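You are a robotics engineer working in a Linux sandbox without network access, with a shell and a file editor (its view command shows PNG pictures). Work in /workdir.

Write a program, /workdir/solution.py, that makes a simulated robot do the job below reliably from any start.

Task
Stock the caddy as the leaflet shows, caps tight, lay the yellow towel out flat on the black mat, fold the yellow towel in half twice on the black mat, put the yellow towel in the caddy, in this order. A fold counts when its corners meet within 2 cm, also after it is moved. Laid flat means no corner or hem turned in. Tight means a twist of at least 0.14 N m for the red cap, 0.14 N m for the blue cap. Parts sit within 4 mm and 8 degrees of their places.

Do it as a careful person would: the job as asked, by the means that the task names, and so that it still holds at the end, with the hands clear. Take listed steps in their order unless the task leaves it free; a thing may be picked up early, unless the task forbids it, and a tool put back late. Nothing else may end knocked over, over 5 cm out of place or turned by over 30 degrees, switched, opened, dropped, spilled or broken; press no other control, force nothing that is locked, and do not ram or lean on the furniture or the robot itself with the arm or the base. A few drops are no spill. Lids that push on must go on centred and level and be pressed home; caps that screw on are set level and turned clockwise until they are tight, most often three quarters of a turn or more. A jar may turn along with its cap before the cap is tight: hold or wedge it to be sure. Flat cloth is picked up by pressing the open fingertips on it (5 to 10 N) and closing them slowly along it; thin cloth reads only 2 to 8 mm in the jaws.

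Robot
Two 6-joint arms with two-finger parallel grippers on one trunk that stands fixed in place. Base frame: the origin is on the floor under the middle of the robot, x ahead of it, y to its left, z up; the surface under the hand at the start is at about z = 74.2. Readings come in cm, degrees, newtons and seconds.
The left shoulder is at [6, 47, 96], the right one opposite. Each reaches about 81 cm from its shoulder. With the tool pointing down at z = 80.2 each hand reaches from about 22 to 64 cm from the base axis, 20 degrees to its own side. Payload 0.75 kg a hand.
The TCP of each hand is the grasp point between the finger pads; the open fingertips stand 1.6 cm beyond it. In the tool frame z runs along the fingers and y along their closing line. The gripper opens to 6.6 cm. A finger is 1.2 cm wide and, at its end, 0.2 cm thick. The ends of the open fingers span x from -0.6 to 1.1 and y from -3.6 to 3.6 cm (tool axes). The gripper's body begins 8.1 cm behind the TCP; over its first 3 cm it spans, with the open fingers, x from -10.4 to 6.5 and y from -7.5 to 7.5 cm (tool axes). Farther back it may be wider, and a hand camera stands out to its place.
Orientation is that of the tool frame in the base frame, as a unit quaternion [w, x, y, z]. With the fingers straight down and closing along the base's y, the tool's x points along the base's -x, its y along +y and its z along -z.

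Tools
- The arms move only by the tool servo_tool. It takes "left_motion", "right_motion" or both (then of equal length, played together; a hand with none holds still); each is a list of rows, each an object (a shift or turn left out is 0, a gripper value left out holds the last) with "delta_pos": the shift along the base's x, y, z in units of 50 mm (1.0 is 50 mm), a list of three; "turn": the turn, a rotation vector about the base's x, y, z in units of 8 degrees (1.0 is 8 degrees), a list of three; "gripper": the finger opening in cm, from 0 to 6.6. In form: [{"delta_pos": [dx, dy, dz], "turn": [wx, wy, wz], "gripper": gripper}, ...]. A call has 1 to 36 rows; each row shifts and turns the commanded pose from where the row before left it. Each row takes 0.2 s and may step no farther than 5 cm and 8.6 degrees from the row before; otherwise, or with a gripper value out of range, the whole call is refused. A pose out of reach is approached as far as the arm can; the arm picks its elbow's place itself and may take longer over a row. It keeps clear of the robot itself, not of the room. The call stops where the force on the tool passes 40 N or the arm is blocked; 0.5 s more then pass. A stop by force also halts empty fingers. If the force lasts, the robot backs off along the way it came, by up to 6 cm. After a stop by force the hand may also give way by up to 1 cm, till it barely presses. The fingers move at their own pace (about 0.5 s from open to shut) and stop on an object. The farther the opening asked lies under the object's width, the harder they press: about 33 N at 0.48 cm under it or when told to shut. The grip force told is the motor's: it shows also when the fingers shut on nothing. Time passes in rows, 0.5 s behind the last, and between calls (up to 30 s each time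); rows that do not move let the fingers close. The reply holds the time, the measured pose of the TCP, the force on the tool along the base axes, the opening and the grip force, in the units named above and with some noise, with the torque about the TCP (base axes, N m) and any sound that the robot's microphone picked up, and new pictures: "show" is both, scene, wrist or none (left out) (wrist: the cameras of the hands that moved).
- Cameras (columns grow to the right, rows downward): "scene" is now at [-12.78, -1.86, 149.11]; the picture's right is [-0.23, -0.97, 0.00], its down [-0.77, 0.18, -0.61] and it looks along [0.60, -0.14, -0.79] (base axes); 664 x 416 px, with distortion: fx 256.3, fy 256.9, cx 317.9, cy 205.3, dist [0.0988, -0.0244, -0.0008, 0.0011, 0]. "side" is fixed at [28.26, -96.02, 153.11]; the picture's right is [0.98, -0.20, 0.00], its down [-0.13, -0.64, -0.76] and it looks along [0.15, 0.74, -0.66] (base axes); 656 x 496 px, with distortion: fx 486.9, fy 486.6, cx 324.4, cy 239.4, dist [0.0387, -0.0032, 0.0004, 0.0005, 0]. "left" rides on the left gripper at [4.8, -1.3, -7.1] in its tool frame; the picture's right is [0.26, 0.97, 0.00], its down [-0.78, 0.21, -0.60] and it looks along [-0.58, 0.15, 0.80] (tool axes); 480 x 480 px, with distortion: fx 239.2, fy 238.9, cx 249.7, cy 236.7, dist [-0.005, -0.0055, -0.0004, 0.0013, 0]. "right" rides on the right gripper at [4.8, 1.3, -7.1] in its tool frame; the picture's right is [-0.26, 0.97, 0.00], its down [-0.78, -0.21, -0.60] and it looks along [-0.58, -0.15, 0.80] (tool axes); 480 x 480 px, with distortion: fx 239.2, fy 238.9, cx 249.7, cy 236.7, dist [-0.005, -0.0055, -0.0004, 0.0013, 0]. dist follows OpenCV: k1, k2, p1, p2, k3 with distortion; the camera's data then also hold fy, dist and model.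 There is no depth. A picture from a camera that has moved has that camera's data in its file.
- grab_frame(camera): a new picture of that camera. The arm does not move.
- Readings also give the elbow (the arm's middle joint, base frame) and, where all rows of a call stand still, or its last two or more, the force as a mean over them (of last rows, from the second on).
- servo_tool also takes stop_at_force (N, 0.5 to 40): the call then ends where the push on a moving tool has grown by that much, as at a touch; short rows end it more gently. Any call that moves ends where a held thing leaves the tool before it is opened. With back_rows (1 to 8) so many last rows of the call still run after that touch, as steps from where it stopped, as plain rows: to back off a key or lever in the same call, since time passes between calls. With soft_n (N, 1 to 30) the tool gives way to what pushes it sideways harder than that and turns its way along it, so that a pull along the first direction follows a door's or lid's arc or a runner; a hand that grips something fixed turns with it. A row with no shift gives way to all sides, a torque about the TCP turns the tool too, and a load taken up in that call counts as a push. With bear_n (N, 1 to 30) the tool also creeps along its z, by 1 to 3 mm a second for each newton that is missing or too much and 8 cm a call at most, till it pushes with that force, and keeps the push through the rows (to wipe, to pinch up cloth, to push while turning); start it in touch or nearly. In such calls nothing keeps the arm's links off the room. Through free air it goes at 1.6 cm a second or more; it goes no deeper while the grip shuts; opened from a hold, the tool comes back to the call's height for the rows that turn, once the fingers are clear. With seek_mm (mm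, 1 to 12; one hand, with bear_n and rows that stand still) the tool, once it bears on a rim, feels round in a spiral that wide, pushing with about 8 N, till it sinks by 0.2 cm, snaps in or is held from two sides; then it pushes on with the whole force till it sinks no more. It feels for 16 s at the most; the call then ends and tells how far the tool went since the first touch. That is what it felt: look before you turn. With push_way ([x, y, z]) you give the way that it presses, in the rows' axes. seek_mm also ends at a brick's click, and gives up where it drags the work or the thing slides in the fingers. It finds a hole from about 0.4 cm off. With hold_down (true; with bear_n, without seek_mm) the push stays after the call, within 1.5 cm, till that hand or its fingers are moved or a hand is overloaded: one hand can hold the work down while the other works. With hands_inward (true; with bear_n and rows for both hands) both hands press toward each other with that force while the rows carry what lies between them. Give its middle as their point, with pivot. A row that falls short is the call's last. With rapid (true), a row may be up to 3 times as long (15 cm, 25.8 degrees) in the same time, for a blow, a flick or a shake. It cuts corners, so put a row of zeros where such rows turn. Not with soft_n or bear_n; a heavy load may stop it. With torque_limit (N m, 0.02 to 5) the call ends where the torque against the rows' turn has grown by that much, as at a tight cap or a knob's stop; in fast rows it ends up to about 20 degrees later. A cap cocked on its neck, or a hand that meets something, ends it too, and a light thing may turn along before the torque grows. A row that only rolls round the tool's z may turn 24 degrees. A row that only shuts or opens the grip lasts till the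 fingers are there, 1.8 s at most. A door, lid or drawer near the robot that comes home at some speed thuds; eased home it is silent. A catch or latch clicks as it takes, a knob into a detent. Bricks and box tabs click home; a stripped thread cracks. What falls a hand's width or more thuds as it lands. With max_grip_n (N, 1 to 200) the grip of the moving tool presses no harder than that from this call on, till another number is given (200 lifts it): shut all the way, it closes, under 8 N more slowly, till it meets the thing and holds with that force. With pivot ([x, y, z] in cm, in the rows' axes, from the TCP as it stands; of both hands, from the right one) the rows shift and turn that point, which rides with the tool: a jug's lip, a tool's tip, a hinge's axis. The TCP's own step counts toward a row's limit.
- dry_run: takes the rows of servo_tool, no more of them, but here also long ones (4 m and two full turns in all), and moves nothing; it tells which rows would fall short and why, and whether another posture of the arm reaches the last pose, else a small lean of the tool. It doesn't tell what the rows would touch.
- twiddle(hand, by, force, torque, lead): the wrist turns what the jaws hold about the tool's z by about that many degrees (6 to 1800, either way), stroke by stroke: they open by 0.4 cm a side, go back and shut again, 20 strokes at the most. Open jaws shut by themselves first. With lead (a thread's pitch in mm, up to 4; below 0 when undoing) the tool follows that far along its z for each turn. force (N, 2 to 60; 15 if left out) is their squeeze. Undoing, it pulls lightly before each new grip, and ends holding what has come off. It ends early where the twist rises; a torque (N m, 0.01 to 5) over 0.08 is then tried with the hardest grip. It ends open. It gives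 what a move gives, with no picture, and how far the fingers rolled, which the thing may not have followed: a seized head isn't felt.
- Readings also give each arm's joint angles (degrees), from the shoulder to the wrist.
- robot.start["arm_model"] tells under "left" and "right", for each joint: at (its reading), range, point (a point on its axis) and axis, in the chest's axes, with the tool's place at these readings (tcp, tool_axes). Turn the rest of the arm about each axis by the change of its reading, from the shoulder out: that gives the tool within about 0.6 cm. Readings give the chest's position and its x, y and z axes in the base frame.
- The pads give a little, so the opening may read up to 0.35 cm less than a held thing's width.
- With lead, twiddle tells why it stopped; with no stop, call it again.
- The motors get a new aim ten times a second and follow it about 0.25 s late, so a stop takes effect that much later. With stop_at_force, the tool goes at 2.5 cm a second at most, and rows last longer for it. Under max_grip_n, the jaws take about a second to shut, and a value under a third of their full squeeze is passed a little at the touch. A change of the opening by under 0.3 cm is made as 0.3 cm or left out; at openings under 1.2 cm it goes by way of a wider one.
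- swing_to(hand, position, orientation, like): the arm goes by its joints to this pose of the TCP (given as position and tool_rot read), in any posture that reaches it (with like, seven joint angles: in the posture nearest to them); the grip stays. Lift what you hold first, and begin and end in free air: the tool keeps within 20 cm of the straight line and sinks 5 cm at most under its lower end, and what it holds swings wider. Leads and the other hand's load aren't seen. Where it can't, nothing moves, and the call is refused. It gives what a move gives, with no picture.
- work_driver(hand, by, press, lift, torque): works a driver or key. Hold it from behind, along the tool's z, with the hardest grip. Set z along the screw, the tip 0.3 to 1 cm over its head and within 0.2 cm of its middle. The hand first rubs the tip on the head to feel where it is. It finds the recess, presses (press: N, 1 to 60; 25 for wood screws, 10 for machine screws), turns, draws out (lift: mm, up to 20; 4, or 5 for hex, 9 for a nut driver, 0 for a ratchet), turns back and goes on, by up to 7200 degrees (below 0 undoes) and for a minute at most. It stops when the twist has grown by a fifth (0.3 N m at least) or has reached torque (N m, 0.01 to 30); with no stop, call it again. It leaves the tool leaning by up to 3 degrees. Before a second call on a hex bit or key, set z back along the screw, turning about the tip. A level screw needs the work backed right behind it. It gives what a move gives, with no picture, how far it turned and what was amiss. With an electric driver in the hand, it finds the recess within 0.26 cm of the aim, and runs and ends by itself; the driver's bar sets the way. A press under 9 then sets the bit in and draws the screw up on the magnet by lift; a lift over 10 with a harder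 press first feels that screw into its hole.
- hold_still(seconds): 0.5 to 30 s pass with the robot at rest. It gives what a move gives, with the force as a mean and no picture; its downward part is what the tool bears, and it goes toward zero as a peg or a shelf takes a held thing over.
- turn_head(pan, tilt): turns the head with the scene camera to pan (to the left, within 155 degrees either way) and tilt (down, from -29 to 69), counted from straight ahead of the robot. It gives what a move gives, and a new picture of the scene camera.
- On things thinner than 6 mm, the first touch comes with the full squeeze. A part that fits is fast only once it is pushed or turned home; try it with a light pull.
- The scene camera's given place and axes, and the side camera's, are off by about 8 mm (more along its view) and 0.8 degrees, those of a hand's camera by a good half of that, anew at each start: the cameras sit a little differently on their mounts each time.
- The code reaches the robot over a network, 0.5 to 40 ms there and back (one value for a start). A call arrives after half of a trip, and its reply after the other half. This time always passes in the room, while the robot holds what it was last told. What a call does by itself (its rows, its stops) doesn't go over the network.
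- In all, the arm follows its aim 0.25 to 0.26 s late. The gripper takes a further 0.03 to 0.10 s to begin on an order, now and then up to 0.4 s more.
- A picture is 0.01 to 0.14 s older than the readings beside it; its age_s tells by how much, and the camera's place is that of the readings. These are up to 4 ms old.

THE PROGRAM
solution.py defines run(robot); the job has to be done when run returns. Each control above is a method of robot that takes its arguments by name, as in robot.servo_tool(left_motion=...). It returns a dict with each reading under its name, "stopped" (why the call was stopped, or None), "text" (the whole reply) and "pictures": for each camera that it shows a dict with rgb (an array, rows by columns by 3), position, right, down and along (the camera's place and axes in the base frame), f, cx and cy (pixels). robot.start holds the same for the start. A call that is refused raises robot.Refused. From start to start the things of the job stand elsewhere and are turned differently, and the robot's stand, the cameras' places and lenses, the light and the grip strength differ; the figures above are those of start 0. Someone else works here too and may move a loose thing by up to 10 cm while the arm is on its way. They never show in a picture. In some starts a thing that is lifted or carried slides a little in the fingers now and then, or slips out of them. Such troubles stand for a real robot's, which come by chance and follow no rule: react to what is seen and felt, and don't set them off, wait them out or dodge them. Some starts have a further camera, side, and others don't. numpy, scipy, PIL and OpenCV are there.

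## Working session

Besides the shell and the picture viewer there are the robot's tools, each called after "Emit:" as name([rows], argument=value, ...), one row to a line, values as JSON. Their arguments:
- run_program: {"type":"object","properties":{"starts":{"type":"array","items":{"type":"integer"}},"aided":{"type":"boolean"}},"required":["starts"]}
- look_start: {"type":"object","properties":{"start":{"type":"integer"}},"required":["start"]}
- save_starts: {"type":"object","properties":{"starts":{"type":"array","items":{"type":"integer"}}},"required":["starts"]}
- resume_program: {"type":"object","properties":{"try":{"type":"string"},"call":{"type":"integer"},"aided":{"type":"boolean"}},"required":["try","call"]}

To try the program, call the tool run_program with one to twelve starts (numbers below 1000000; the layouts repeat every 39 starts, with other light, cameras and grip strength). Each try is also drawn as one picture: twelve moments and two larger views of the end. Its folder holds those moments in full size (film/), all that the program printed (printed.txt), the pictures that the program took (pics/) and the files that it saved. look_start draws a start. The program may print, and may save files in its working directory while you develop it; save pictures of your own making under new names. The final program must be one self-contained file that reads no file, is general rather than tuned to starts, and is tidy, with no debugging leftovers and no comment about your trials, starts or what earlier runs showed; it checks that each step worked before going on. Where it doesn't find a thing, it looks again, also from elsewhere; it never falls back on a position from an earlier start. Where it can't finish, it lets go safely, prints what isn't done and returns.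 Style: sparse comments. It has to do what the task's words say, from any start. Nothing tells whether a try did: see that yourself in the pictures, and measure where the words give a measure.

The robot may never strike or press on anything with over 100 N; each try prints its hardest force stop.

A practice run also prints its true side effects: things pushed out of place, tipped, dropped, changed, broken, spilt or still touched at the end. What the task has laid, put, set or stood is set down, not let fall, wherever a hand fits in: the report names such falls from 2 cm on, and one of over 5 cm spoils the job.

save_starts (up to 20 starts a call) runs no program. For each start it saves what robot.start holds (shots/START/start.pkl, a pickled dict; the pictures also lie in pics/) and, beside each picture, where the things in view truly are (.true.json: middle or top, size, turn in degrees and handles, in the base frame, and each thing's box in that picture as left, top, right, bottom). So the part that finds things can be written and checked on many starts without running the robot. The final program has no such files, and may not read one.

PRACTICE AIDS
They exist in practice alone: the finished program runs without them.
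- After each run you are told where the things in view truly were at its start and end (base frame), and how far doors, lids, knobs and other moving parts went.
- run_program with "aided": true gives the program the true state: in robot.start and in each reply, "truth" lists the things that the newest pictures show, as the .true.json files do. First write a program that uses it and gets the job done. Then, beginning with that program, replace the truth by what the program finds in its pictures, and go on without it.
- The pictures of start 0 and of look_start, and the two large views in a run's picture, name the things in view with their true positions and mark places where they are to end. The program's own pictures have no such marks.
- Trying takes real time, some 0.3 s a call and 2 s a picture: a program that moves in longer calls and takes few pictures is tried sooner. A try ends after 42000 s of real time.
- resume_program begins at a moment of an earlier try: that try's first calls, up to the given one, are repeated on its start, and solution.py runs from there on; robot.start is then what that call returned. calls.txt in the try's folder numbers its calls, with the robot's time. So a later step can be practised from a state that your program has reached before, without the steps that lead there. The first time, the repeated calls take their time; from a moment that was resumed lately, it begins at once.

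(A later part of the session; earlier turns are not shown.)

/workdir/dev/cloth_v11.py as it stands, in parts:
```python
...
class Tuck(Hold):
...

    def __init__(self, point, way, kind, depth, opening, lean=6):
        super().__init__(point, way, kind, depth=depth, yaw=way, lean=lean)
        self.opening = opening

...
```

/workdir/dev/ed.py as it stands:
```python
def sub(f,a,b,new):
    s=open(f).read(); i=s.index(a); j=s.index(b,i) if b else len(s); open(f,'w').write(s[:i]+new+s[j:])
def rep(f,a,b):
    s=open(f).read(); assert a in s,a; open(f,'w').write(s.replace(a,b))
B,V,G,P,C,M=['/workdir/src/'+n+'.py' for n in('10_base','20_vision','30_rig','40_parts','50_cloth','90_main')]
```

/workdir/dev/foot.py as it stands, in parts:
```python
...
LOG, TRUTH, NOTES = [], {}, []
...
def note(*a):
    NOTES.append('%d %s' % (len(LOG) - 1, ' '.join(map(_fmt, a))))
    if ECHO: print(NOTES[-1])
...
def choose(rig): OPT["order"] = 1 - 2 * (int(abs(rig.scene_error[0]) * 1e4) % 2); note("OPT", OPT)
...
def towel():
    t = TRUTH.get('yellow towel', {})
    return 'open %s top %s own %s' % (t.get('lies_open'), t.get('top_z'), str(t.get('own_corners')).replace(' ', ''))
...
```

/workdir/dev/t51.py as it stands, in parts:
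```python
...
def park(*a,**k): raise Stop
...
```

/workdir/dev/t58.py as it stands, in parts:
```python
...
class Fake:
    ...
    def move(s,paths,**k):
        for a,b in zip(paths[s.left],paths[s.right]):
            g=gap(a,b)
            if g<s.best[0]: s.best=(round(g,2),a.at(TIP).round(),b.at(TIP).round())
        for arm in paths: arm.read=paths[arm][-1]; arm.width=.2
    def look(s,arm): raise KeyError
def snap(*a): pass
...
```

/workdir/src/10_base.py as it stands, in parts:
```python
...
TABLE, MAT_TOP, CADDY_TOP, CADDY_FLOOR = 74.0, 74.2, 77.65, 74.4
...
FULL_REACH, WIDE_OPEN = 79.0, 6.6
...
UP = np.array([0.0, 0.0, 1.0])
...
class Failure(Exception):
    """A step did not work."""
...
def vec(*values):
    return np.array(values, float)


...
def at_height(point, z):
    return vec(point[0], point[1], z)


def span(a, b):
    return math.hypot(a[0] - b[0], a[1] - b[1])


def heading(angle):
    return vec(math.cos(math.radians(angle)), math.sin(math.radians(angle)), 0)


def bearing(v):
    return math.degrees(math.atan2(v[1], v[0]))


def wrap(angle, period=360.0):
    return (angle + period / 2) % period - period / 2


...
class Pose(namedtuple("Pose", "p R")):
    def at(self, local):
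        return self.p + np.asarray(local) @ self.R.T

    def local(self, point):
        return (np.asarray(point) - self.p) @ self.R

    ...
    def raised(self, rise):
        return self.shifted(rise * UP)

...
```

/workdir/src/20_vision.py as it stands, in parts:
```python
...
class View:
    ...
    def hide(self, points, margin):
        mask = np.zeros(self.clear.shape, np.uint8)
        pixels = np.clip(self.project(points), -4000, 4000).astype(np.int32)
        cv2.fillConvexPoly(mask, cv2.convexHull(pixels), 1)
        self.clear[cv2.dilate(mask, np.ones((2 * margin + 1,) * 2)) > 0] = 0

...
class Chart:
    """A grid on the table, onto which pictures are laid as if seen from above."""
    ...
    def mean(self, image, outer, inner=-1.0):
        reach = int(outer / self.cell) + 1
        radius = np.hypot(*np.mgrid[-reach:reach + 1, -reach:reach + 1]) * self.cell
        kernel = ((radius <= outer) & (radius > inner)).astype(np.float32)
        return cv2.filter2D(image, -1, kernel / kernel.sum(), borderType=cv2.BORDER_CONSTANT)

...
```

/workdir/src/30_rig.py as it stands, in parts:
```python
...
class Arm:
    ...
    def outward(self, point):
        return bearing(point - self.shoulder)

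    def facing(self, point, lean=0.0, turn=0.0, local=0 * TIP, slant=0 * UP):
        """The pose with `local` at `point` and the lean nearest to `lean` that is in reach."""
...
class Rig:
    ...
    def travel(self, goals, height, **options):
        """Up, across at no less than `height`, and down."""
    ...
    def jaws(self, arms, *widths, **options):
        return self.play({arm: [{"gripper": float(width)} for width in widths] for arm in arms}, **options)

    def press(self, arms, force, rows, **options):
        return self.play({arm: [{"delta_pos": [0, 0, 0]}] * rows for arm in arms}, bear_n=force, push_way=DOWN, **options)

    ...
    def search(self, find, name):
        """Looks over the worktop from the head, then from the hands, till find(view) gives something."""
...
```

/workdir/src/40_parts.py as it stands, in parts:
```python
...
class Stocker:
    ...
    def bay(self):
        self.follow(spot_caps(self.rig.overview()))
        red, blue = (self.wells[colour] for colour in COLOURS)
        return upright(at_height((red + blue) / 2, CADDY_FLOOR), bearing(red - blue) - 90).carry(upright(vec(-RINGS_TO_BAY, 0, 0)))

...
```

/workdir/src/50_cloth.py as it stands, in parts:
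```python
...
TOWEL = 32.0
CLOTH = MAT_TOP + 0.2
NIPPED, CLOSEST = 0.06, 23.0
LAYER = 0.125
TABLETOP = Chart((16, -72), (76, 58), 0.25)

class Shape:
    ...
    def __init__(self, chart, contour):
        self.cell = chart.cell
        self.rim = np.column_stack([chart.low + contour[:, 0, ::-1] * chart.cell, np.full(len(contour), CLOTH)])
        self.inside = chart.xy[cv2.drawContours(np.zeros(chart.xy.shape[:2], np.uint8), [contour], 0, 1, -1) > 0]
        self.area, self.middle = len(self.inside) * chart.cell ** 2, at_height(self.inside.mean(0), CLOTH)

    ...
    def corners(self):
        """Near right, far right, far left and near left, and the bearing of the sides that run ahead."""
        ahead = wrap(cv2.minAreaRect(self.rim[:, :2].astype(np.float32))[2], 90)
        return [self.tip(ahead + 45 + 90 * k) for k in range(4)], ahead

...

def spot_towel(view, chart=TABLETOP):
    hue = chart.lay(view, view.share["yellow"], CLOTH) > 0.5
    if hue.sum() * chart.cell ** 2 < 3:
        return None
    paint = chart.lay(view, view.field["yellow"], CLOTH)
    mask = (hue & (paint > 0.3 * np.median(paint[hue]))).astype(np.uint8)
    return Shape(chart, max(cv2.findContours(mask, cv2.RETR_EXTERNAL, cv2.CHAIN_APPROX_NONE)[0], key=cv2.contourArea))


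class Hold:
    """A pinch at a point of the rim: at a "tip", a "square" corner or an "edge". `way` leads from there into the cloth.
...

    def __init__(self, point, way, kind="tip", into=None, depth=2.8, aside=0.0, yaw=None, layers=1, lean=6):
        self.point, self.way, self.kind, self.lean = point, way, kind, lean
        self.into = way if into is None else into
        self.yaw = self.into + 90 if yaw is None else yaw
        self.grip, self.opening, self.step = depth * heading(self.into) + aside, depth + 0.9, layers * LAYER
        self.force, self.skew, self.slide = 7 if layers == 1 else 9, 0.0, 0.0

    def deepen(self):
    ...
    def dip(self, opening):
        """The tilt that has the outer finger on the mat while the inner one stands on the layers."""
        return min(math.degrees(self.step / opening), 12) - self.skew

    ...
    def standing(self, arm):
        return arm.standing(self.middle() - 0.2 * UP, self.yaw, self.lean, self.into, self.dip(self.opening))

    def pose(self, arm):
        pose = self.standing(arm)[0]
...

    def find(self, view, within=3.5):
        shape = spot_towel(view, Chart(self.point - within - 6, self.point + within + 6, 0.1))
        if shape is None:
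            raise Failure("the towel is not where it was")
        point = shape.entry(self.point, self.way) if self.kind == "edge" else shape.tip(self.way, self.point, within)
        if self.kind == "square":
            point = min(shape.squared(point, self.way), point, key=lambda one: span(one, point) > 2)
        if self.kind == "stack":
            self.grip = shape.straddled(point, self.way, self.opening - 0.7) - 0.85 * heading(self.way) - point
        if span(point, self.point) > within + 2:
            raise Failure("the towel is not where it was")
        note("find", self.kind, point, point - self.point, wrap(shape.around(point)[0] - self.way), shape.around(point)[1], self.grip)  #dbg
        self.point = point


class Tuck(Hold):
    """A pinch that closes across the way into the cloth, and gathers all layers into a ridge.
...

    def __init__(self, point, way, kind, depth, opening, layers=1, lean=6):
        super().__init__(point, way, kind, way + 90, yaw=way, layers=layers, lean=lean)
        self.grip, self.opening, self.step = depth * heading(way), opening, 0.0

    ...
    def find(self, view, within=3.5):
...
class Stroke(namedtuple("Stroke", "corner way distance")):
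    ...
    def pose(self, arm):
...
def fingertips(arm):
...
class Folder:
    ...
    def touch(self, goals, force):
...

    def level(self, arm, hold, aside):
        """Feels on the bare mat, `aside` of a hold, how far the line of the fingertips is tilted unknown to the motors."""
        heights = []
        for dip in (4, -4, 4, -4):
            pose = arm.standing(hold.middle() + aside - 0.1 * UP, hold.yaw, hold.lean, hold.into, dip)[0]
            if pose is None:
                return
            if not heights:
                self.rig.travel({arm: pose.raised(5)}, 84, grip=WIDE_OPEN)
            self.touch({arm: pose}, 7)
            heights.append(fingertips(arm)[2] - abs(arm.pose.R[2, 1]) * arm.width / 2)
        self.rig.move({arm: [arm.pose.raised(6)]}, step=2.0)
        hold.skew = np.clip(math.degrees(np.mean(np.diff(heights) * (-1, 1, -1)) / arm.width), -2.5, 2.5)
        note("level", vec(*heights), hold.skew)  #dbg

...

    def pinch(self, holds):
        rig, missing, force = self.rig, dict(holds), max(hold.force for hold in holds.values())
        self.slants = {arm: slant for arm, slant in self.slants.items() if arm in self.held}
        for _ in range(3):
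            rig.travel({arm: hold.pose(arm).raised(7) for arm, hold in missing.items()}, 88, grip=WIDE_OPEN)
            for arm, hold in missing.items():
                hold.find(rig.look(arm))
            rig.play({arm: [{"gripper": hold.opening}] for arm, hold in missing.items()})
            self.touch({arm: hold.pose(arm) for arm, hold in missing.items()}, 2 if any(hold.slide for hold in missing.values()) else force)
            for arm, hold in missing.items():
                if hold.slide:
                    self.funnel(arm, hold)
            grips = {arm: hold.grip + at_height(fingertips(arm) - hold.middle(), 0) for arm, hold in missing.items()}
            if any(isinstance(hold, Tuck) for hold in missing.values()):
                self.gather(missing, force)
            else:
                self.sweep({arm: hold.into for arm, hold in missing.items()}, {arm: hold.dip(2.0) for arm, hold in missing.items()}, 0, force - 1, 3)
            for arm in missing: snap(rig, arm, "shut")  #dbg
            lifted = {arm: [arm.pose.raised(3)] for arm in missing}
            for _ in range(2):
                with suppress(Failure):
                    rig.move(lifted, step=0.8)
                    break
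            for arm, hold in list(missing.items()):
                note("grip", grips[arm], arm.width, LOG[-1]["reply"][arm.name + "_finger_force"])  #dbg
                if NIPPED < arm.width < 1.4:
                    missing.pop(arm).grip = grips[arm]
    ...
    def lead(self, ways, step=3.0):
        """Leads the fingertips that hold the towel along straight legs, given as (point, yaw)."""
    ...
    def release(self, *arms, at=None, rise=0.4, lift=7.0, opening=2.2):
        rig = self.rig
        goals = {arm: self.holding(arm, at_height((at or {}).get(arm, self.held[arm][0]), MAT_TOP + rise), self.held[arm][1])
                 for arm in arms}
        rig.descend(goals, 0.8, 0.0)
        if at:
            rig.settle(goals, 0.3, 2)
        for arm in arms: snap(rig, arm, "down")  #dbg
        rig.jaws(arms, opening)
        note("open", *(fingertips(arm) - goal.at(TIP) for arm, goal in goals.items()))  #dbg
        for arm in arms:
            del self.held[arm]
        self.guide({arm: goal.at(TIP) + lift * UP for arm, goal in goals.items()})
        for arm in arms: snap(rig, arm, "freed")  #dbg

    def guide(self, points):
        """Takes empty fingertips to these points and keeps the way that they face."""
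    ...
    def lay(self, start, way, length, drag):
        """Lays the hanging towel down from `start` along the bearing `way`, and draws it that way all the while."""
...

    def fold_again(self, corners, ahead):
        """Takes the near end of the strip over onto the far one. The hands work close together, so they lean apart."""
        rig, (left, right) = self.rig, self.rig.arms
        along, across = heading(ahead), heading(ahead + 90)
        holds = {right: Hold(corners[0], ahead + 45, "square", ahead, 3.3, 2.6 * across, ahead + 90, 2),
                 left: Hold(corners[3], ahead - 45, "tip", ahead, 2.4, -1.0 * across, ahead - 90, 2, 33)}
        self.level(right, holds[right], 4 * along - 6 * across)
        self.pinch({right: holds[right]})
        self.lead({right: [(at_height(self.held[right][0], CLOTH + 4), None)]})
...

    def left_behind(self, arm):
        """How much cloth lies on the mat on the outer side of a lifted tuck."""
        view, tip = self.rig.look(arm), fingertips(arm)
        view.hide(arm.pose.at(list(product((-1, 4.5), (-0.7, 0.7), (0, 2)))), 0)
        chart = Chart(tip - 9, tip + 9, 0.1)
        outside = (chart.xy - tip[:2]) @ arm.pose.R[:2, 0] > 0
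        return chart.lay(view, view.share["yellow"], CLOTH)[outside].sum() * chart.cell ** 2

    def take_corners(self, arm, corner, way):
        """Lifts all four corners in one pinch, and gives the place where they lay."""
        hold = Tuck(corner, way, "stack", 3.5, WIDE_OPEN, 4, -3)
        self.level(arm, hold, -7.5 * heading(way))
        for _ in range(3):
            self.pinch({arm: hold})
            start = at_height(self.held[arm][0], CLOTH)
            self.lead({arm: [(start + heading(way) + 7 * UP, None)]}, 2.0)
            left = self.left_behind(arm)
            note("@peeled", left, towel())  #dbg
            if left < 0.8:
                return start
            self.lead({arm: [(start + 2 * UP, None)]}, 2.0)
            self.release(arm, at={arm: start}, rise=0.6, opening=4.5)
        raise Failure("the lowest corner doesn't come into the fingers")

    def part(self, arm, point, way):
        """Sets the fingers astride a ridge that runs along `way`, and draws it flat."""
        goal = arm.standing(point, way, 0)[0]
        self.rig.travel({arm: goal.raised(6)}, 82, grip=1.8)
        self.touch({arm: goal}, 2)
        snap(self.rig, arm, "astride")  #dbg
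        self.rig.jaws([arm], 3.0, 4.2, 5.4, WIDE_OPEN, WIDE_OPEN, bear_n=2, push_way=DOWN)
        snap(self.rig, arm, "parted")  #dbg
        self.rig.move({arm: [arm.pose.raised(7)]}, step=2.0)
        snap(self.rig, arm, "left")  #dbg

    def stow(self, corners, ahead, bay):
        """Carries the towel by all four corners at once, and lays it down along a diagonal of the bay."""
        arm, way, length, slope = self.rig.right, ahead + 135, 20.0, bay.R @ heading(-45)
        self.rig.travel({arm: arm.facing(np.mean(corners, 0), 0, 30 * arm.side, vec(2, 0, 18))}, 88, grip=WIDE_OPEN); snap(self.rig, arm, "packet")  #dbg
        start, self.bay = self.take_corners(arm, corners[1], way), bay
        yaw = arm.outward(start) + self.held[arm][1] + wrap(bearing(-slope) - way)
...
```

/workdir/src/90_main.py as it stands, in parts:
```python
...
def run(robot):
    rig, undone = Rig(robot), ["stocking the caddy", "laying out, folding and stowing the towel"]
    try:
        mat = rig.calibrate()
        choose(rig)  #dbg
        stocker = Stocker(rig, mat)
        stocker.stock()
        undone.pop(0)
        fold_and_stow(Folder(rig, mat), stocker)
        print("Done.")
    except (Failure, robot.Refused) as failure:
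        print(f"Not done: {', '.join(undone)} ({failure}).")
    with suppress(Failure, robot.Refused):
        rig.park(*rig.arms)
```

View /workdir/v/a.png

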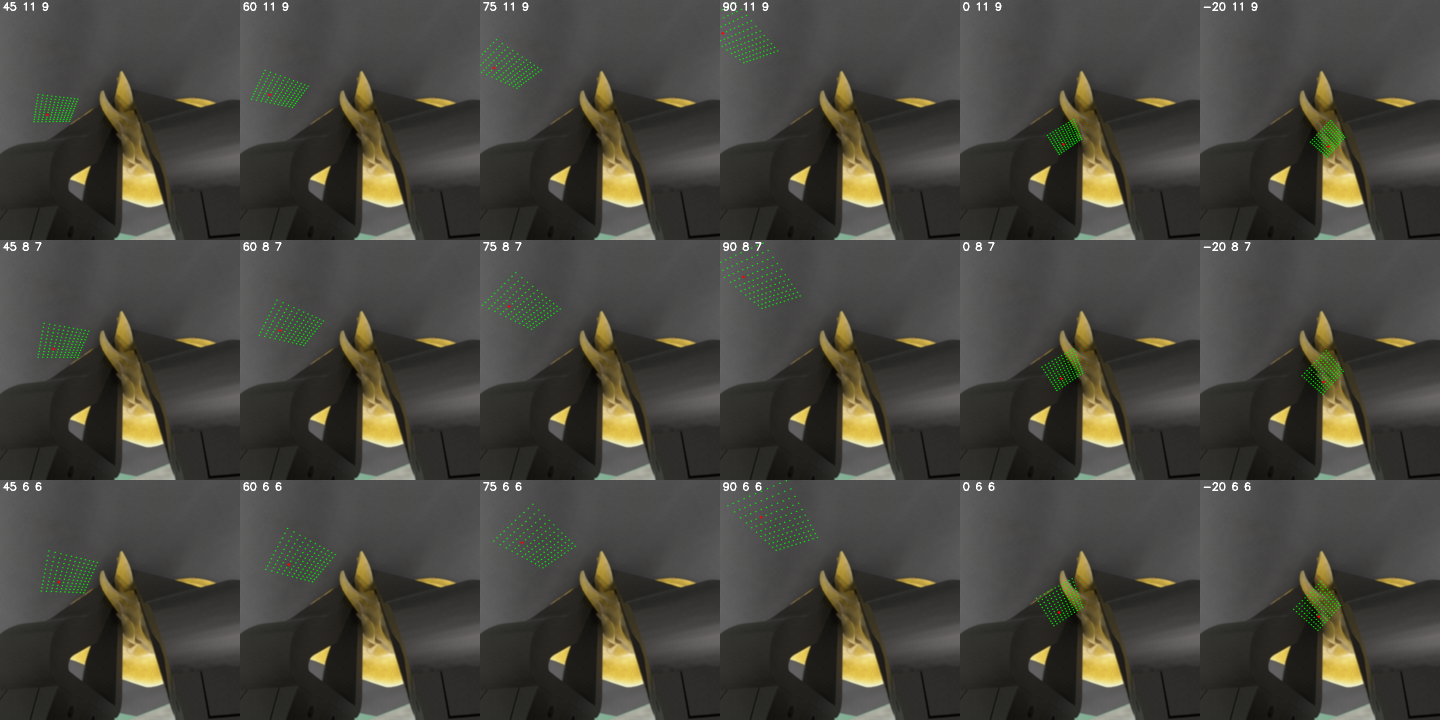

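```bash
cd /workdir && grep -E "find stack| grip \[| end " runs/043_start10/notes.txt | cut -c1-140; cp dev/cloth_v12.py src/50_cloth.py && python3 - <<'E'
exec(open('/workdir/dev/ed.py').read())
rep(C,'NIPPED, CLOSEST = 0.06, 23.0\nLAYER = 0.125\n','NIPPED, CLOSEST = 0.06, 23.0\nBAY_SIZE = 21.6\n')
rep(C,'''def spot_towel(view, chart=TABLETOP):
    hue = chart.lay(view, view.share["yellow"], CLOTH) > 0.5''','''def spot_towel(view, chart=TABLETOP, z=CLOTH):
    hue = chart.lay(view, view.share["yellow"], z) > 0.5''')
rep(C,'paint = chart.lay(view, view.field["yellow"], CLOTH)','paint = chart.lay(view, view.field["yellow"], z)')
rep(C,'aside=0.0, yaw=None, layers=1, lean=6):','aside=0.0, yaw=None, lean=6, step=0.125):')
rep(C,'''depth + 0.9, layers * LAYER
        self.force, self.skew = 7 if layers == 1 else 9, 0.0
''','''depth + 0.9, step
        self.force = 9 if kind == "stack" else 7
''')
rep(C,'return min(math.degrees(self.step / opening), 12) - self.skew','return min(math.degrees(self.step / opening), 12)')
rep(C,'self.opening - 0.7) - 0.85 * heading(self.way) - point','self.opening - 0.2) - 0.6 * heading(self.way) - point')
rep(C,'''depth, opening, layers=1, lean=6):
        super().__init__(point, way, kind, way + 90, yaw=way, layers=layers, lean=lean)
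        self.grip, self.opening, self.step = depth * heading(way), opening, 0.0''','''depth, opening, lean=6):
        super().__init__(point, way, kind, way + 90, yaw=way, lean=lean, step=0.0)
        self.grip, self.opening = depth * heading(way), opening''')
sub(C,'    def level(self, arm, hold, aside):','    def pinch(self, holds):','')
rep(C,'''            for arm in missing: snap(rig, arm, "shut")  #dbg
''','''            was = [LOG[-1]["reply"][arm.name + "_finger_force"] for arm in missing]  #dbg
            rig.jaws(missing, 0, 0)
            note("squeeze", *was, *(LOG[-1]["reply"][arm.name + "_finger_force"] for arm in missing))  #dbg
            for arm in missing: snap(rig, arm, "shut")  #dbg
''')
s=open(C).read()
s=s[:s.index('    def fold_again(self')]+'''    def left_behind(self, arm):
        """How much cloth lies on the mat on the outer side of a lifted tuck."""
        view, tip = self.rig.look(arm), fingertips(arm)
        view.hide(arm.pose.at(list(product((-1, 4.5), (-0.9, 0.9), (-1, 2)))), 0)
        chart = Chart(tip - 9, tip + 9, 0.1)
        out, aside = np.moveaxis((chart.xy - tip[:2]) @ arm.pose.R[:2, :2], 2, 0)
        return chart.lay(view, view.share["yellow"], CLOTH)[(out > 0) & (abs(aside) < 2.5)].sum() * chart.cell ** 2

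    def take_corners(self, arm, hold):
        """Lifts the corners that lie on each other in one pinch, and gives the place where they lay."""
        for _ in range(3):
            self.pinch({arm: hold})
            start = at_height(self.held[arm][0], CLOTH)
            self.lead({arm: [(start + 3 * heading(hold.way) + 7 * UP, None)]}, 2.0)
            left = self.left_behind(arm)
            note("@peeled", left, towel())  #dbg
            if left < 1.2:
                return start
            self.lead({arm: [(start + 2 * UP, None)]}, 2.0)
            self.release(arm, at={arm: start}, rise=0.6, opening=4.5)
            self.pat(arm, hold.point, hold.way)
        raise Failure("the lowest corner doesn't come into the fingers")

    def pat(self, arm, corner, way):
        """Presses the crease of a pinch out of the corners near `corner`, and gives their tip."""
        tip = Hold(corner, way, yaw=way, depth=2.0)
        self.rig.travel({arm: tip.pose(arm).raised(7)}, 82, grip=WIDE_OPEN)
        tip.find(self.rig.look(arm))
        goal = arm.standing(tip.point + 2.2 * heading(way) + 0.4 * UP, way - 90, 0)[0]
        self.rig.travel({arm: goal.raised(5)}, 80, grip=0)
        self.touch({arm: goal}, 8)
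        self.rig.press([arm], 8, 10)
        self.rig.move({arm: [arm.pose.raised(7)]}, step=2.0)
        snap(self.rig, arm, "patted")  #dbg
        return tip.point

    def fold_again(self, corners, ahead):
        """Takes the near end of the strip over onto the far one. The hands work close together, so they lean apart."""
        rig, (left, right) = self.rig, self.rig.arms
        along, across, inward = heading(ahead), heading(ahead + 90), heading(ahead + 135)
        pair = Tuck(corners[0], ahead + 45, "stack", 2.4, WIDE_OPEN)
        spine = Hold(corners[3], ahead - 45, "tip", ahead, 2.4, -1.0 * across, ahead - 90, 33, 0.3)
        start = self.take_corners(right, pair)
        self.slants[right] = 34 * across
        self.lead({right: [(start + 3 * UP, ahead + 45)]})
        snap(self.rig, right, "leant")  #dbg
        self.pinch({left: spine})
        self.slants[left] = -self.slants[right]
        apart, middle = max((spine.point + spine.grip - start) @ across - 1, 10.0), np.mean(corners, 0)
        draw = (max(self.near + 5, 33) - middle[0]) * along
        mark, start = Hold(corners[1] + draw, ahead + 135, "square"), start + ((middle + draw - start) @ along) * along

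        def over(by, height, yaw):
            point = start + by * along + height * UP
            self.lead({left: [(point + apart * across, ahead - 90)], right: [(point, ahead + yaw)]}, 2.0)

        for leg in ((-10.5, 10.5, 45), (-5, 12, 45), (1, 12, 55), (5.5, 9.5, 55)):
            over(*leg)
        mark.find(rig.look(right))
        corner = mark.point - 0.7 * along + 0.2 * across
        end = corner + (pair.grip @ heading(pair.way) + 5.3) * inward
        note("@end", mark.point, pair.grip, end, apart, towel())  #dbg
        over(7.5, 8, -45)
        self.lead({left: [(end + 10.2 * across + 1.5 * along + 3.5 * UP, ahead - 90)], right: [(end + 3.5 * UP, ahead - 45)]}, 1.5)
        self.release(left, rise=1.6, lift=5.0)
        self.guide({left: fingertips(left) + vec(-4, 8, 5)})
        rig.park(left)
        self.slants = {right: 30 * inward}
        self.lead({right: [(end + 3.3 * UP, ahead - 45)]}, 1.5)
        self.release(right, at={right: end}, rise=2.0, opening=5.0)
        self.slants = {}
        tip = self.pat(right, corner, ahead + 135)
        note("protrusion", tip - corner, span(tip, corner))  #dbg

    def stow(self, corners, ahead, bay):
        """Carries the towel by all four corners at once, and lays it down along a diagonal of the bay."""
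        arm, way, length, slope = self.rig.right, ahead + 135, 19.5, bay.R @ heading(-45)
        start, self.bay = self.take_corners(arm, Tuck(corners[1], way, "stack", 2.4, WIDE_OPEN, -3)), bay
        yaw = arm.outward(start) + self.held[arm][1] + wrap(bearing(-slope) - way)
        self.lead({arm: [(start + 7 * heading(way) + (length + 7) * UP, None)]}, 2.0)
        self.lead({arm: [(bay.p - 11 * slope + (length + 7) * UP, yaw)] + [(bay.p - 11 * slope + (length + 2) * UP, yaw)] * 2}, 2.0)
        snap(self.rig, None, "hang")  #dbg
        self.lead({arm: [(bay.p + by * slope + height * UP, yaw)
                         for by, height in ((-10, length), (-3.5, length - 2.5), (2.5, length - 7), (7, 7), (9, 2.5))]}, 1.5)
        self.release(arm, rise=0.7, opening=5.0)
        self.pat(arm, bay.p + 11 * slope, bearing(-slope))
        self.rig.travel({arm: arm.facing(bay.p + 2 * slope, 0, 30 * arm.side, vec(2, 0, 20))}, 88, grip=WIDE_OPEN); snap(self.rig, arm, "bay")  #dbg
        shape = self.rig.search(lambda view: spot_towel(view, z=CADDY_TOP), "towel")
        reach = abs(bay.local(shape.rim)[:, :2]).max()
        note("@stowed", shape.area, bay.local(shape.middle), reach, towel())  #dbg
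        if reach > BAY_SIZE / 2 + 1.5 or not 0.12 < shape.area / TOWEL ** 2 < 0.31:
            raise Failure("the towel doesn't lie folded in the caddy")
'''
open(C,'w').write(s)
rep(C,'''        rig.jaws(arms, opening)
        note("open"''','''        rig.jaws(arms, *sorted({min(opening, 2.2), opening}))
        note("open"''')
rep(M,'''        choose(rig)  #dbg
''','')
E
grep -n "LAYER\|layers" src/*.py; cat src/40_parts.py
```

```text
3 find stack [30.50 -19.85 74.40] [-0.50 0.40 0.00] 1.10 103.83 [1.25 1.22 0.00]
11 grip [1.33 1.44 0.00] 0.26 31.20
23 grip [2.46 -1.19 0.00] 0.22 31.20
src/50_cloth.py:93:        """The tilt that has the outer finger on the mat while the inner one stands on the layers."""
src/50_cloth.py:124:    """A pinch that closes across the way into the cloth, and gathers all layers into a ridge.
# ---------------------------------------------------------------- bottles and caps

GRIP = {"bottle": vec(0.15, 0, 0), "cap": vec(0.0, 0, 0)}
GRIP_HEIGHT = {"bottle": 6.0, "cap": 1.9}
CARRY_HEIGHT, TWIST_HEIGHT = 93.0, 2.35
TIGHT, SEATED = 0.24, 4.1


class Stocker:
    def __init__(self, rig, mat):
        self.rig, self.mat = rig, mat
        self.parts = [Part(colour, kind) for kind in ("bottle", "cap") for colour in COLOURS]
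        self.wells = rig.search(spot_wells, "caddy")
        self.mouths, self.cloth, self.load = {}, np.zeros((0, 2)), None

    def spot(self, part, view):
        for well in self.wells.values():
            view.hide(well + np.vstack([circle(RING_OUTER + 0.8, z) for z in (0, 5.5)]), 0)
        return part.spot(view)

    def survey(self):
        self.rig.park(*self.rig.arms)
        view = self.rig.overview()
        for part in self.parts:
            if not part.done:
                part.place = self.spot(part, view)
                note("survey", part.name, part.place is None or part.place - foot_of(part), part.score)  #dbg
        self.cloth = WORKTOP.xy[WORKTOP.lay(view, view.share["yellow"], TABLE + 1) > 0.5]

    def clearance(self, point, part):
        gaps = [span(point, other.place) - other.radius for other in self.parts
                if other is not part and other.place is not None]
        return min(gaps + [np.linalg.norm(self.cloth - point[:2], axis=1).min(initial=20) + 1])

    def grasp_axes(self, arm, part):
        options = []
        for turn in range(-90, 91, 15):
            pose = arm.facing(part.place + GRIP_HEIGHT[part.kind] * UP, 0, turn)
            room = min(self.clearance(pose.at(vec(0, y, 0)), part) for y in (-4.5, 4.5))
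            options.append((abs(turn) * (0.01 + abs(pose.R[2, 1])) - min(room, 2.5), pose.R))
        return min(options, key=lambda option: option[0])[1]

    def find_in_hand(self, arm, part, held):
        """The part's pose in the tool frame, and the picture, with the hand and the part hidden."""
        if not part.fills(arm):
            raise Failure(f"the {part.name} is not in the fingers")
        view, spread = self.rig.look(arm, hide_fingers=False), (0.4, 0.15, 0.4, 1, 4)
        guess = arm.pose.carry(held)
        foot, quality = fit_part(view, part, guess, spread, 0.15)
        q0 = quality  #dbg
        if quality < 0.8:
            pivot = GRIP_HEIGHT[part.kind] * UP
            for drop, tilt in ((0, 0), (0.6, 0), (1.2, 0), (0.3, 12), (0.3, -12)):
                slid = guess.carry(placing(pivot, pivot - drop * UP, rot(0, tilt, 0)))
                other, better = fit_part(view, part, slid, spread, 0.5)
                if better > quality + 0.1:
                    foot, quality = other, better
        note("hand", arm.name, part.name, arm.width, arm.pose.relative(foot).p, rotvec(foot.R.T @ upright(foot.p, bearing(foot.R[:, 0])).R)[:2], q0, quality, "err", foot.p - foot_of(part))  #dbg
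        view.hide_fingers(arm.pose, arm.width)
        view.hide(foot.at(np.vstack([circle(part.radius, z) for z in (0, min(part.height, SHOULDER_HEIGHT))])), 3)
        self.load = arm, part, arm.pose.relative(foot)
        return self.load[2], view

    def pick(self, arm, part):
        rig = self.rig
        for _ in range(6):
            R, expected = self.grasp_axes(arm, part), part.place
            above = placing(vec(-2.5, 0, 0), expected + (part.height + 6) * UP, R)
            rig.travel({arm: above if arm.reaches(above) else arm.facing(above.p)}, CARRY_HEIGHT, grip=WIDE_OPEN)
            view, chart = rig.look(arm), Chart(expected - 13, expected + 13, 0.25)
            part.place = part.spot(view, chart)
            if part.place is None:
                raise Failure(f"the {part.name} is not where it was")
            foot, quality = fit_part(view, part, upright(part.place))
            note("above", arm.name, part.name, "coarse", part.place - foot.p, part.score, "err", foot.p - foot_of(part), quality)  #dbg
            middle, way = spot_lying(view, chart, part.colour) if part.kind == "bottle" and quality < 0.5 else (None, None)
            if middle is not None:
                part.place = middle
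                if span(middle, expected) < 1.5:
                    self.stand_up(part, way)
                continue
            if span(foot.p, expected) > 2.5:
                continue
            rig.descend({arm: placing(GRIP[part.kind], foot.p, R)}, part.height + 2.8)
            foot, quality = fit_part(rig.look(arm), part, upright(foot.p, bearing(R[:, 0])), reach=0.5)
            note("hover", foot.p - foot_of(part), quality)  #dbg
            if quality > 0.55:
                break
        else:
            raise Failure(f"the {part.name} won't stay put")
        grasp = placing(GRIP[part.kind], foot.p + GRIP_HEIGHT[part.kind] * UP, R)
        rig.descend({arm: grasp}, 1.0, 0.0)
        note("grasp", arm.pose.to(grasp))  #dbg
        rig.settle({arm: grasp}, 0.2)
        rig.jaws([arm], 0, max_grip_n=25)
        held = arm.pose.relative(foot)
        held = Pose(held.p * vec(1, 0, 1), held.R)
        rig.move({arm: [grasp.raised(3)]}, step=1.5)
        return self.find_in_hand(arm, part, held)[0]

    def holding(self, arm, held, foot, yaw):
        """The hand's pose that stands the held part upright with its foot at `foot`."""
        R = Rotation.align_vectors([UP], [arm.pose.R @ held.R[:, 2]])[0].as_matrix() @ arm.pose.R
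        return placing(held.p, foot, rot(0, 0, yaw - bearing(R[:, 1]) + 90) @ R)

    def let_go(self, arm, part, rise):
        self.load = None
        self.rig.jaws([arm], 2 * part.radius + 0.6, WIDE_OPEN)
        self.rig.move({arm: [arm.pose.raised(rise)]}, step=2.5)

    def free_spot(self, part):
        """A free spot that both hands reach."""
        def cost(spot):
            margins = vec(*MAT_SIZE) / 2 - abs(self.mat.local(spot)[:2])
            return (max(span(spot, one.shoulder) for one in self.rig.arms) + 5 * max(7.5 - self.clearance(spot, part), 0)
                    + 50 * (abs(margins[1]) < 3.2 or margins[0] < 4.5))

        spot = min((vec(x, y, TABLE) for x in range(27, 40) for y in range(-12, 7)), key=cost)
        return at_height(spot, MAT_TOP) if abs(self.mat.local(spot)[1]) < MAT_SIZE[1] / 2 else spot

    def stand_up(self, part, way):
        """Takes a fallen bottle, whose mouth points along `way`, aslant and stands it up; or first lays it handier."""
        rig, spot, options = self.rig, self.free_spot(part), []
        lying = Pose(at_height(part.place, MAT_TOP + BOTTLE_RADIUS), rot(0, 0, way) @ rot(0, 90, 0))
        goals = [upright(spot + (BOTTLE_HEIGHT / 2 - 0.15) * UP, yaw) for yaw in range(0, 360, 15)]
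        goals += [Pose(at_height(spot, lying.p[2]), rot(0, 0, yaw) @ rot(0, 90, 0)) for yaw in (-20, 0, 20)]
        for arm, lean, side, goal in product(rig.arms, range(0, 51, 5), (1, -1), goals):
            grasp = Pose(lying.p, tool(way + 90 + 90 * side, side * lean))
            end = goal.carry(lying.relative(grasp))
            room = min(min(point[2] - TABLE, max(point[2] - TABLE - BOTTLE_HEIGHT, self.clearance(point, part)),
                           max(point[[0, 2]] - PLATFORM) - 1) for pose in (grasp, end) for point in pose.at(BODY))
            if room > 1 and all(arm.reaches(pose.raised(rise)) for pose in (grasp, end) for rise in (0, 9)):
                cost = norm(arm.joints(grasp) - arm.joints(end)) - 100 * min(room, 2.5) - 1000 * goal.R[2, 2]
                options.append((cost, len(options), arm, grasp, end))
        if not options:
            raise Failure(f"the fallen {part.name} is out of reach")
        arm, grasp, end = min(options)[2:]
        note("stand_up", min(options)[0], arm.name, arm.joints(grasp), arm.joints(end))  #dbg
        rig.park(rig.arms[arm is rig.left])
        rig.travel({arm: grasp.raised(9)}, 0, grip=WIDE_OPEN)
        rig.descend({arm: grasp}, 4.0, 1.0, 0.0)
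        rig.jaws([arm], 0, max_grip_n=25)
        snap(rig, arm, "taken")  #dbg
        rig.move({arm: [grasp.raised(9)]}, step=2.0)
        if part.fills(arm):
            rig.travel({arm: end.raised(9)}, 0)
            rig.descend({arm: end}, 3.0, 1.0, 0.0)
            snap(rig, arm, "stood")  #dbg
            part.place = at_height(spot, TABLE)
        self.let_go(arm, part, 9)
        rig.park(arm)

    def put_down(self, arm, part, held):
        rig, spot = self.rig, self.free_spot(part)
        rig.travel({arm: self.holding(arm, held, spot + 3 * UP, arm.outward(spot))}, CARRY_HEIGHT)
        held = self.find_in_hand(arm, part, held)[0]
        rig.descend({arm: self.holding(arm, held, spot, arm.outward(spot))}, 1.0, -0.1)
        part.place = at_height(arm.pose.carry(held).p, TABLE)
        note("put", arm.pose.carry(held).p - spot)  #dbg
        self.let_go(arm, part, part.height)
        rig.park(arm)

    def fetch(self, part):
        left, right = self.rig.arms
        if part.place is None:
            part.place = self.rig.search(lambda view: self.spot(part, view), part.name)
        if not right.reaches(Pose(part.place + 9 * UP, tool(right.outward(part.place)))):
            self.put_down(left, part, self.pick(left, part))
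        return self.pick(right, part)

    def seat_bottle(self, part, held):
        rig, arm, well = self.rig, self.rig.right, self.wells[part.colour]
        yaw = arm.outward(well)
        rig.travel({arm: self.holding(arm, held, well + 6 * UP, yaw)}, CARRY_HEIGHT)
        held, view = self.find_in_hand(arm, part, held)
        well, quality = fit_well(view, part.colour, well, (20, 12, 7, 4, 2.5))
        note("well", well - well_of(part), quality)  #dbg
        if quality < 0.5:
            raise Failure("the caddy is not where it was")
        rig.descend({arm: self.holding(arm, held, well, yaw)}, 3.8, 2.2)
        held, view = self.find_in_hand(arm, part, held)
        well, quality = fit_well(view, part.colour, well, (6, 4, 2.5))
        note("well", well - well_of(part), quality, "off", arm.pose.carry(held).p - well, "true", foot_of(part) - well_of(part))  #dbg
        goal = {arm: self.holding(arm, held, well, yaw)}
        rig.descend(goal, 1.1, 0.3, -0.6)
        note("down", arm.pose.carry(held).p - well)  #dbg
        for seek in (4, 7):
            if well[2] - arm.pose.carry(held).p[2] < 0.35:
                rig.press([arm], 8, 12, seek_mm=seek)
                note("seek", seek, arm.pose.carry(held).p - well)  #dbg
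        if well[2] - arm.pose.carry(held).p[2] < 0.35:
            raise Failure(f"the {part.name} doesn't enter its well")
        rig.command({arm: [arm.aim.raised(CADDY_FLOOR - 0.3 - arm.pose.carry(held).p[2])]}, step=0.8)
        foot = arm.pose.carry(self.find_in_hand(arm, part, held)[0]).p
        note("home", foot - well, LOG[-2]["reply"]["right_ft_force"])  #dbg
        if well[2] - foot[2] < 2.4:
            raise Failure(f"the {part.name} doesn't go down its well")
        self.let_go(arm, part, 7)
        foot, quality = fit_part(rig.look(arm), part, upright(foot))
        note("seated", foot.p - well, quality, "true", foot_of(part) - well_of(part), truth(part.colour + " sample bottle", "tilt"))  #dbg
        if quality < 0.4 or span(foot.p, well) > 0.8:
            raise Failure(f"the {part.name} doesn't stand in its well")
        self.wells[part.colour], self.mouths[part.colour] = well, foot.at(BOTTLE_HEIGHT * UP)

    def screw_cap(self, part, held):
        rig, arm, mouth = self.rig, self.rig.right, self.mouths[part.colour]
        bottle, yaw = Part(part.colour, "bottle"), arm.outward(mouth)
        rig.travel({arm: self.holding(arm, held, mouth + 8 * UP + 2.2 * heading(yaw), yaw)}, CARRY_HEIGHT)
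        held, view = self.find_in_hand(arm, part, held)
        foot, quality = fit_part(view, bottle, upright(mouth - BOTTLE_HEIGHT * UP))
        note("mouth", foot.at(BOTTLE_HEIGHT * UP) - mouth, quality)  #dbg
        mouth = foot.at(BOTTLE_HEIGHT * UP)
        goal = {arm: self.holding(arm, held, mouth, yaw)}
        for rise in (2.6, 1.4, 0.4, -0.6):
            rig.descend(goal, rise)
            note("down", rise, arm.pose.carry(held).p - mouth)  #dbg
        rig.press([arm], 6, 4)
        held = self.find_in_hand(arm, part, held)[0]
        note("on", arm.pose.carry(held).p - mouth, "true", foot_of(part) - foot_of(bottle), yaws(part))  #dbg
        if arm.pose.carry(held).p[2] > mouth[2] - 0.15:
            rig.press([arm], 6, 12, seek_mm=3)
            note("seek", arm.pose.carry(held).p - mouth)  #dbg
        if span(arm.pose.carry(held).p, mouth) > 0.7:
            raise Failure(f"the {part.name} doesn't sit on its bottle")
        self.load, part.done = None, True
        foot = self.tighten(arm, part, held, mouth - 0.7 * UP)
        self.let_go(arm, part, 7)
        view = rig.look(arm)
        foot, quality = fit_part(view, part, upright(foot), (0.3, 0.3, 0.3, 3, 3), 0.5)
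        well = fit_well(view, part.colour, self.wells[part.colour])[0]
        note("capped", foot.p - well, foot.R[:2, 2], quality, "true", foot_of(part) - foot_of(bottle), foot_of(bottle) - well_of(part), yaws(part))  #dbg
        if quality < 0.4 or span(foot.p, well) > 1.0:
            raise Failure(f"the {part.name} doesn't sit on its bottle")

    def twist(self, arm, held, angle, force):
        """Turns the held cap clockwise about its axis while bearing on it; gives the torque."""
        cap, lag = arm.pose.carry(held), arm.joints(arm.aim) - arm.joints(arm.pose)
        path = [arm.forward(arm.joints(Pose(cap.p, cap.R @ rot(0, 0, -turn)).carry(cap.relative(arm.pose))) + lag)
                for turn in [0, *np.linspace(0, angle, math.ceil(angle / 8) + 1)]]
        reply = self.rig.command({arm: path}, bear_n=force, push_way=DOWN, hold_down=True)
        note("twist", angle, force, reply[arm.name + "_torque"][2], vec(*reply[arm.name + "_torque"][:2]), *np.round(reply[arm.name + "_ft_force"]).astype(int), arm.width, (reply["stopped"] or "")[:50], yaws(Part("red" if arm.pose.p[1] > np.mean([w[1] for w in self.wells.values()]) else "blue", "cap")))  #dbg
        return 0 if reply["stopped"] else reply[arm.name + "_torque"][2]

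    def regrip(self, arm, part, held, foot, roll):
        """Takes the cap anew with the wrist at `roll`, and so high that the fingertips stay off the bottle's shoulder."""
        rig, back = self.rig, arm.joints(arm.aim)[5] - roll
        guess = at_height((foot + arm.pose.carry(held).p) / 2, foot[2] - 0.1)
        rig.jaws([arm], 6.0)
        rig.command({arm: [Pose(arm.aim.p + UP, arm.aim.R @ rot(0, 0, -back * k)) for k in (0.5, 1, 1)]}, rapid=True)
        view, yaw = rig.look(arm, False), bearing(arm.pose.R[:, 1]) - 90
        for spread, reach in ((0.3, 0.5), (0.8, 1.0)):
            (foot, _), quality = fit_part(view, part, upright(guess, yaw), (spread, spread, 0.3, 1, 1), reach)
            if quality > 0.5:
                break
        else:
            raise Failure(f"the {part.name} doesn't sit on its bottle")
        goal = {arm: Pose(foot + TWIST_HEIGHT * UP, tool(yaw))}
        rig.descend(goal, 0.0)
        rig.settle(goal, 0.15)
        rig.jaws([arm], 0)
        note("regrip", foot - guess, quality, foot[2] - self.wells[part.colour][2], arm.pose.local(foot), "true", foot_of(part) - foot_of(Part(part.colour, "bottle")), yaws(part))  #dbg
        if not part.fills(arm):
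            raise Failure(f"the {part.name} is not in the fingers")
        return Pose(vec(0, 0, arm.pose.local(foot)[2]), tool(0)), foot

    def tighten(self, arm, part, held, foot):
        """Runs the cap down its two turns. Bearing on it then wedges the bottle in its well, so that it takes the twist."""
        self.rig.jaws([arm], 0, max_grip_n=200)
        self.twist(arm, held, 150, 6)
        for _ in range(2):
            held, foot = self.regrip(arm, part, held, foot, -160)
            self.twist(arm, held, 304, 6)
        for force in (14, 18, 18, 18, 18):
            held, foot = self.regrip(arm, part, held, foot, -60)
            torque = max(self.twist(arm, held, 40, force) for _ in range(2))
            note("tight", torque, foot[2] - self.wells[part.colour][2], arm.pose.at(TIP)[2] - foot[2])  #dbg
            if force > 14 and torque > TIGHT and foot[2] < self.wells[part.colour][2] + SEATED:
                return foot
        raise Failure(f"the {part.name} doesn't get tight")

    def recover(self):
        if self.load and self.load[1].fills(self.load[0]):
            self.put_down(*self.load)
        self.load = None
        self.rig.jaws(self.rig.arms, WIDE_OPEN)
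        self.survey()
        self.follow(spot_wells(self.rig.overview()))

    def follow(self, wells):
        """Takes over the places of the wells, if the caddy has been moved."""
        if wells and max(span(wells[colour], self.wells[colour]) for colour in COLOURS) > 3.5:
            self.wells = wells

    def bay(self):
        self.follow(spot_caps(self.rig.overview()))
        red, blue = (self.wells[colour] for colour in COLOURS)
        return upright(at_height((red + blue) / 2, CADDY_FLOOR), bearing(red - blue) - 90).carry(upright(vec(-RINGS_TO_BAY, 0, 0)))

    def stock(self):
        self.survey()
        for part in self.parts:
            for tries_left in (3, 2, 1, 0):
                try:
                    (self.screw_cap if part.kind == "cap" else self.seat_bottle)(part, self.fetch(part))
                    break
                except Failure as failure:
                    note("FAIL", failure)  #dbg
                    self.recover()
                    if part.done or not tries_left:
                        raise
            part.place, part.done = self.wells[part.colour], True
            self.rig.park(self.rig.right)
```

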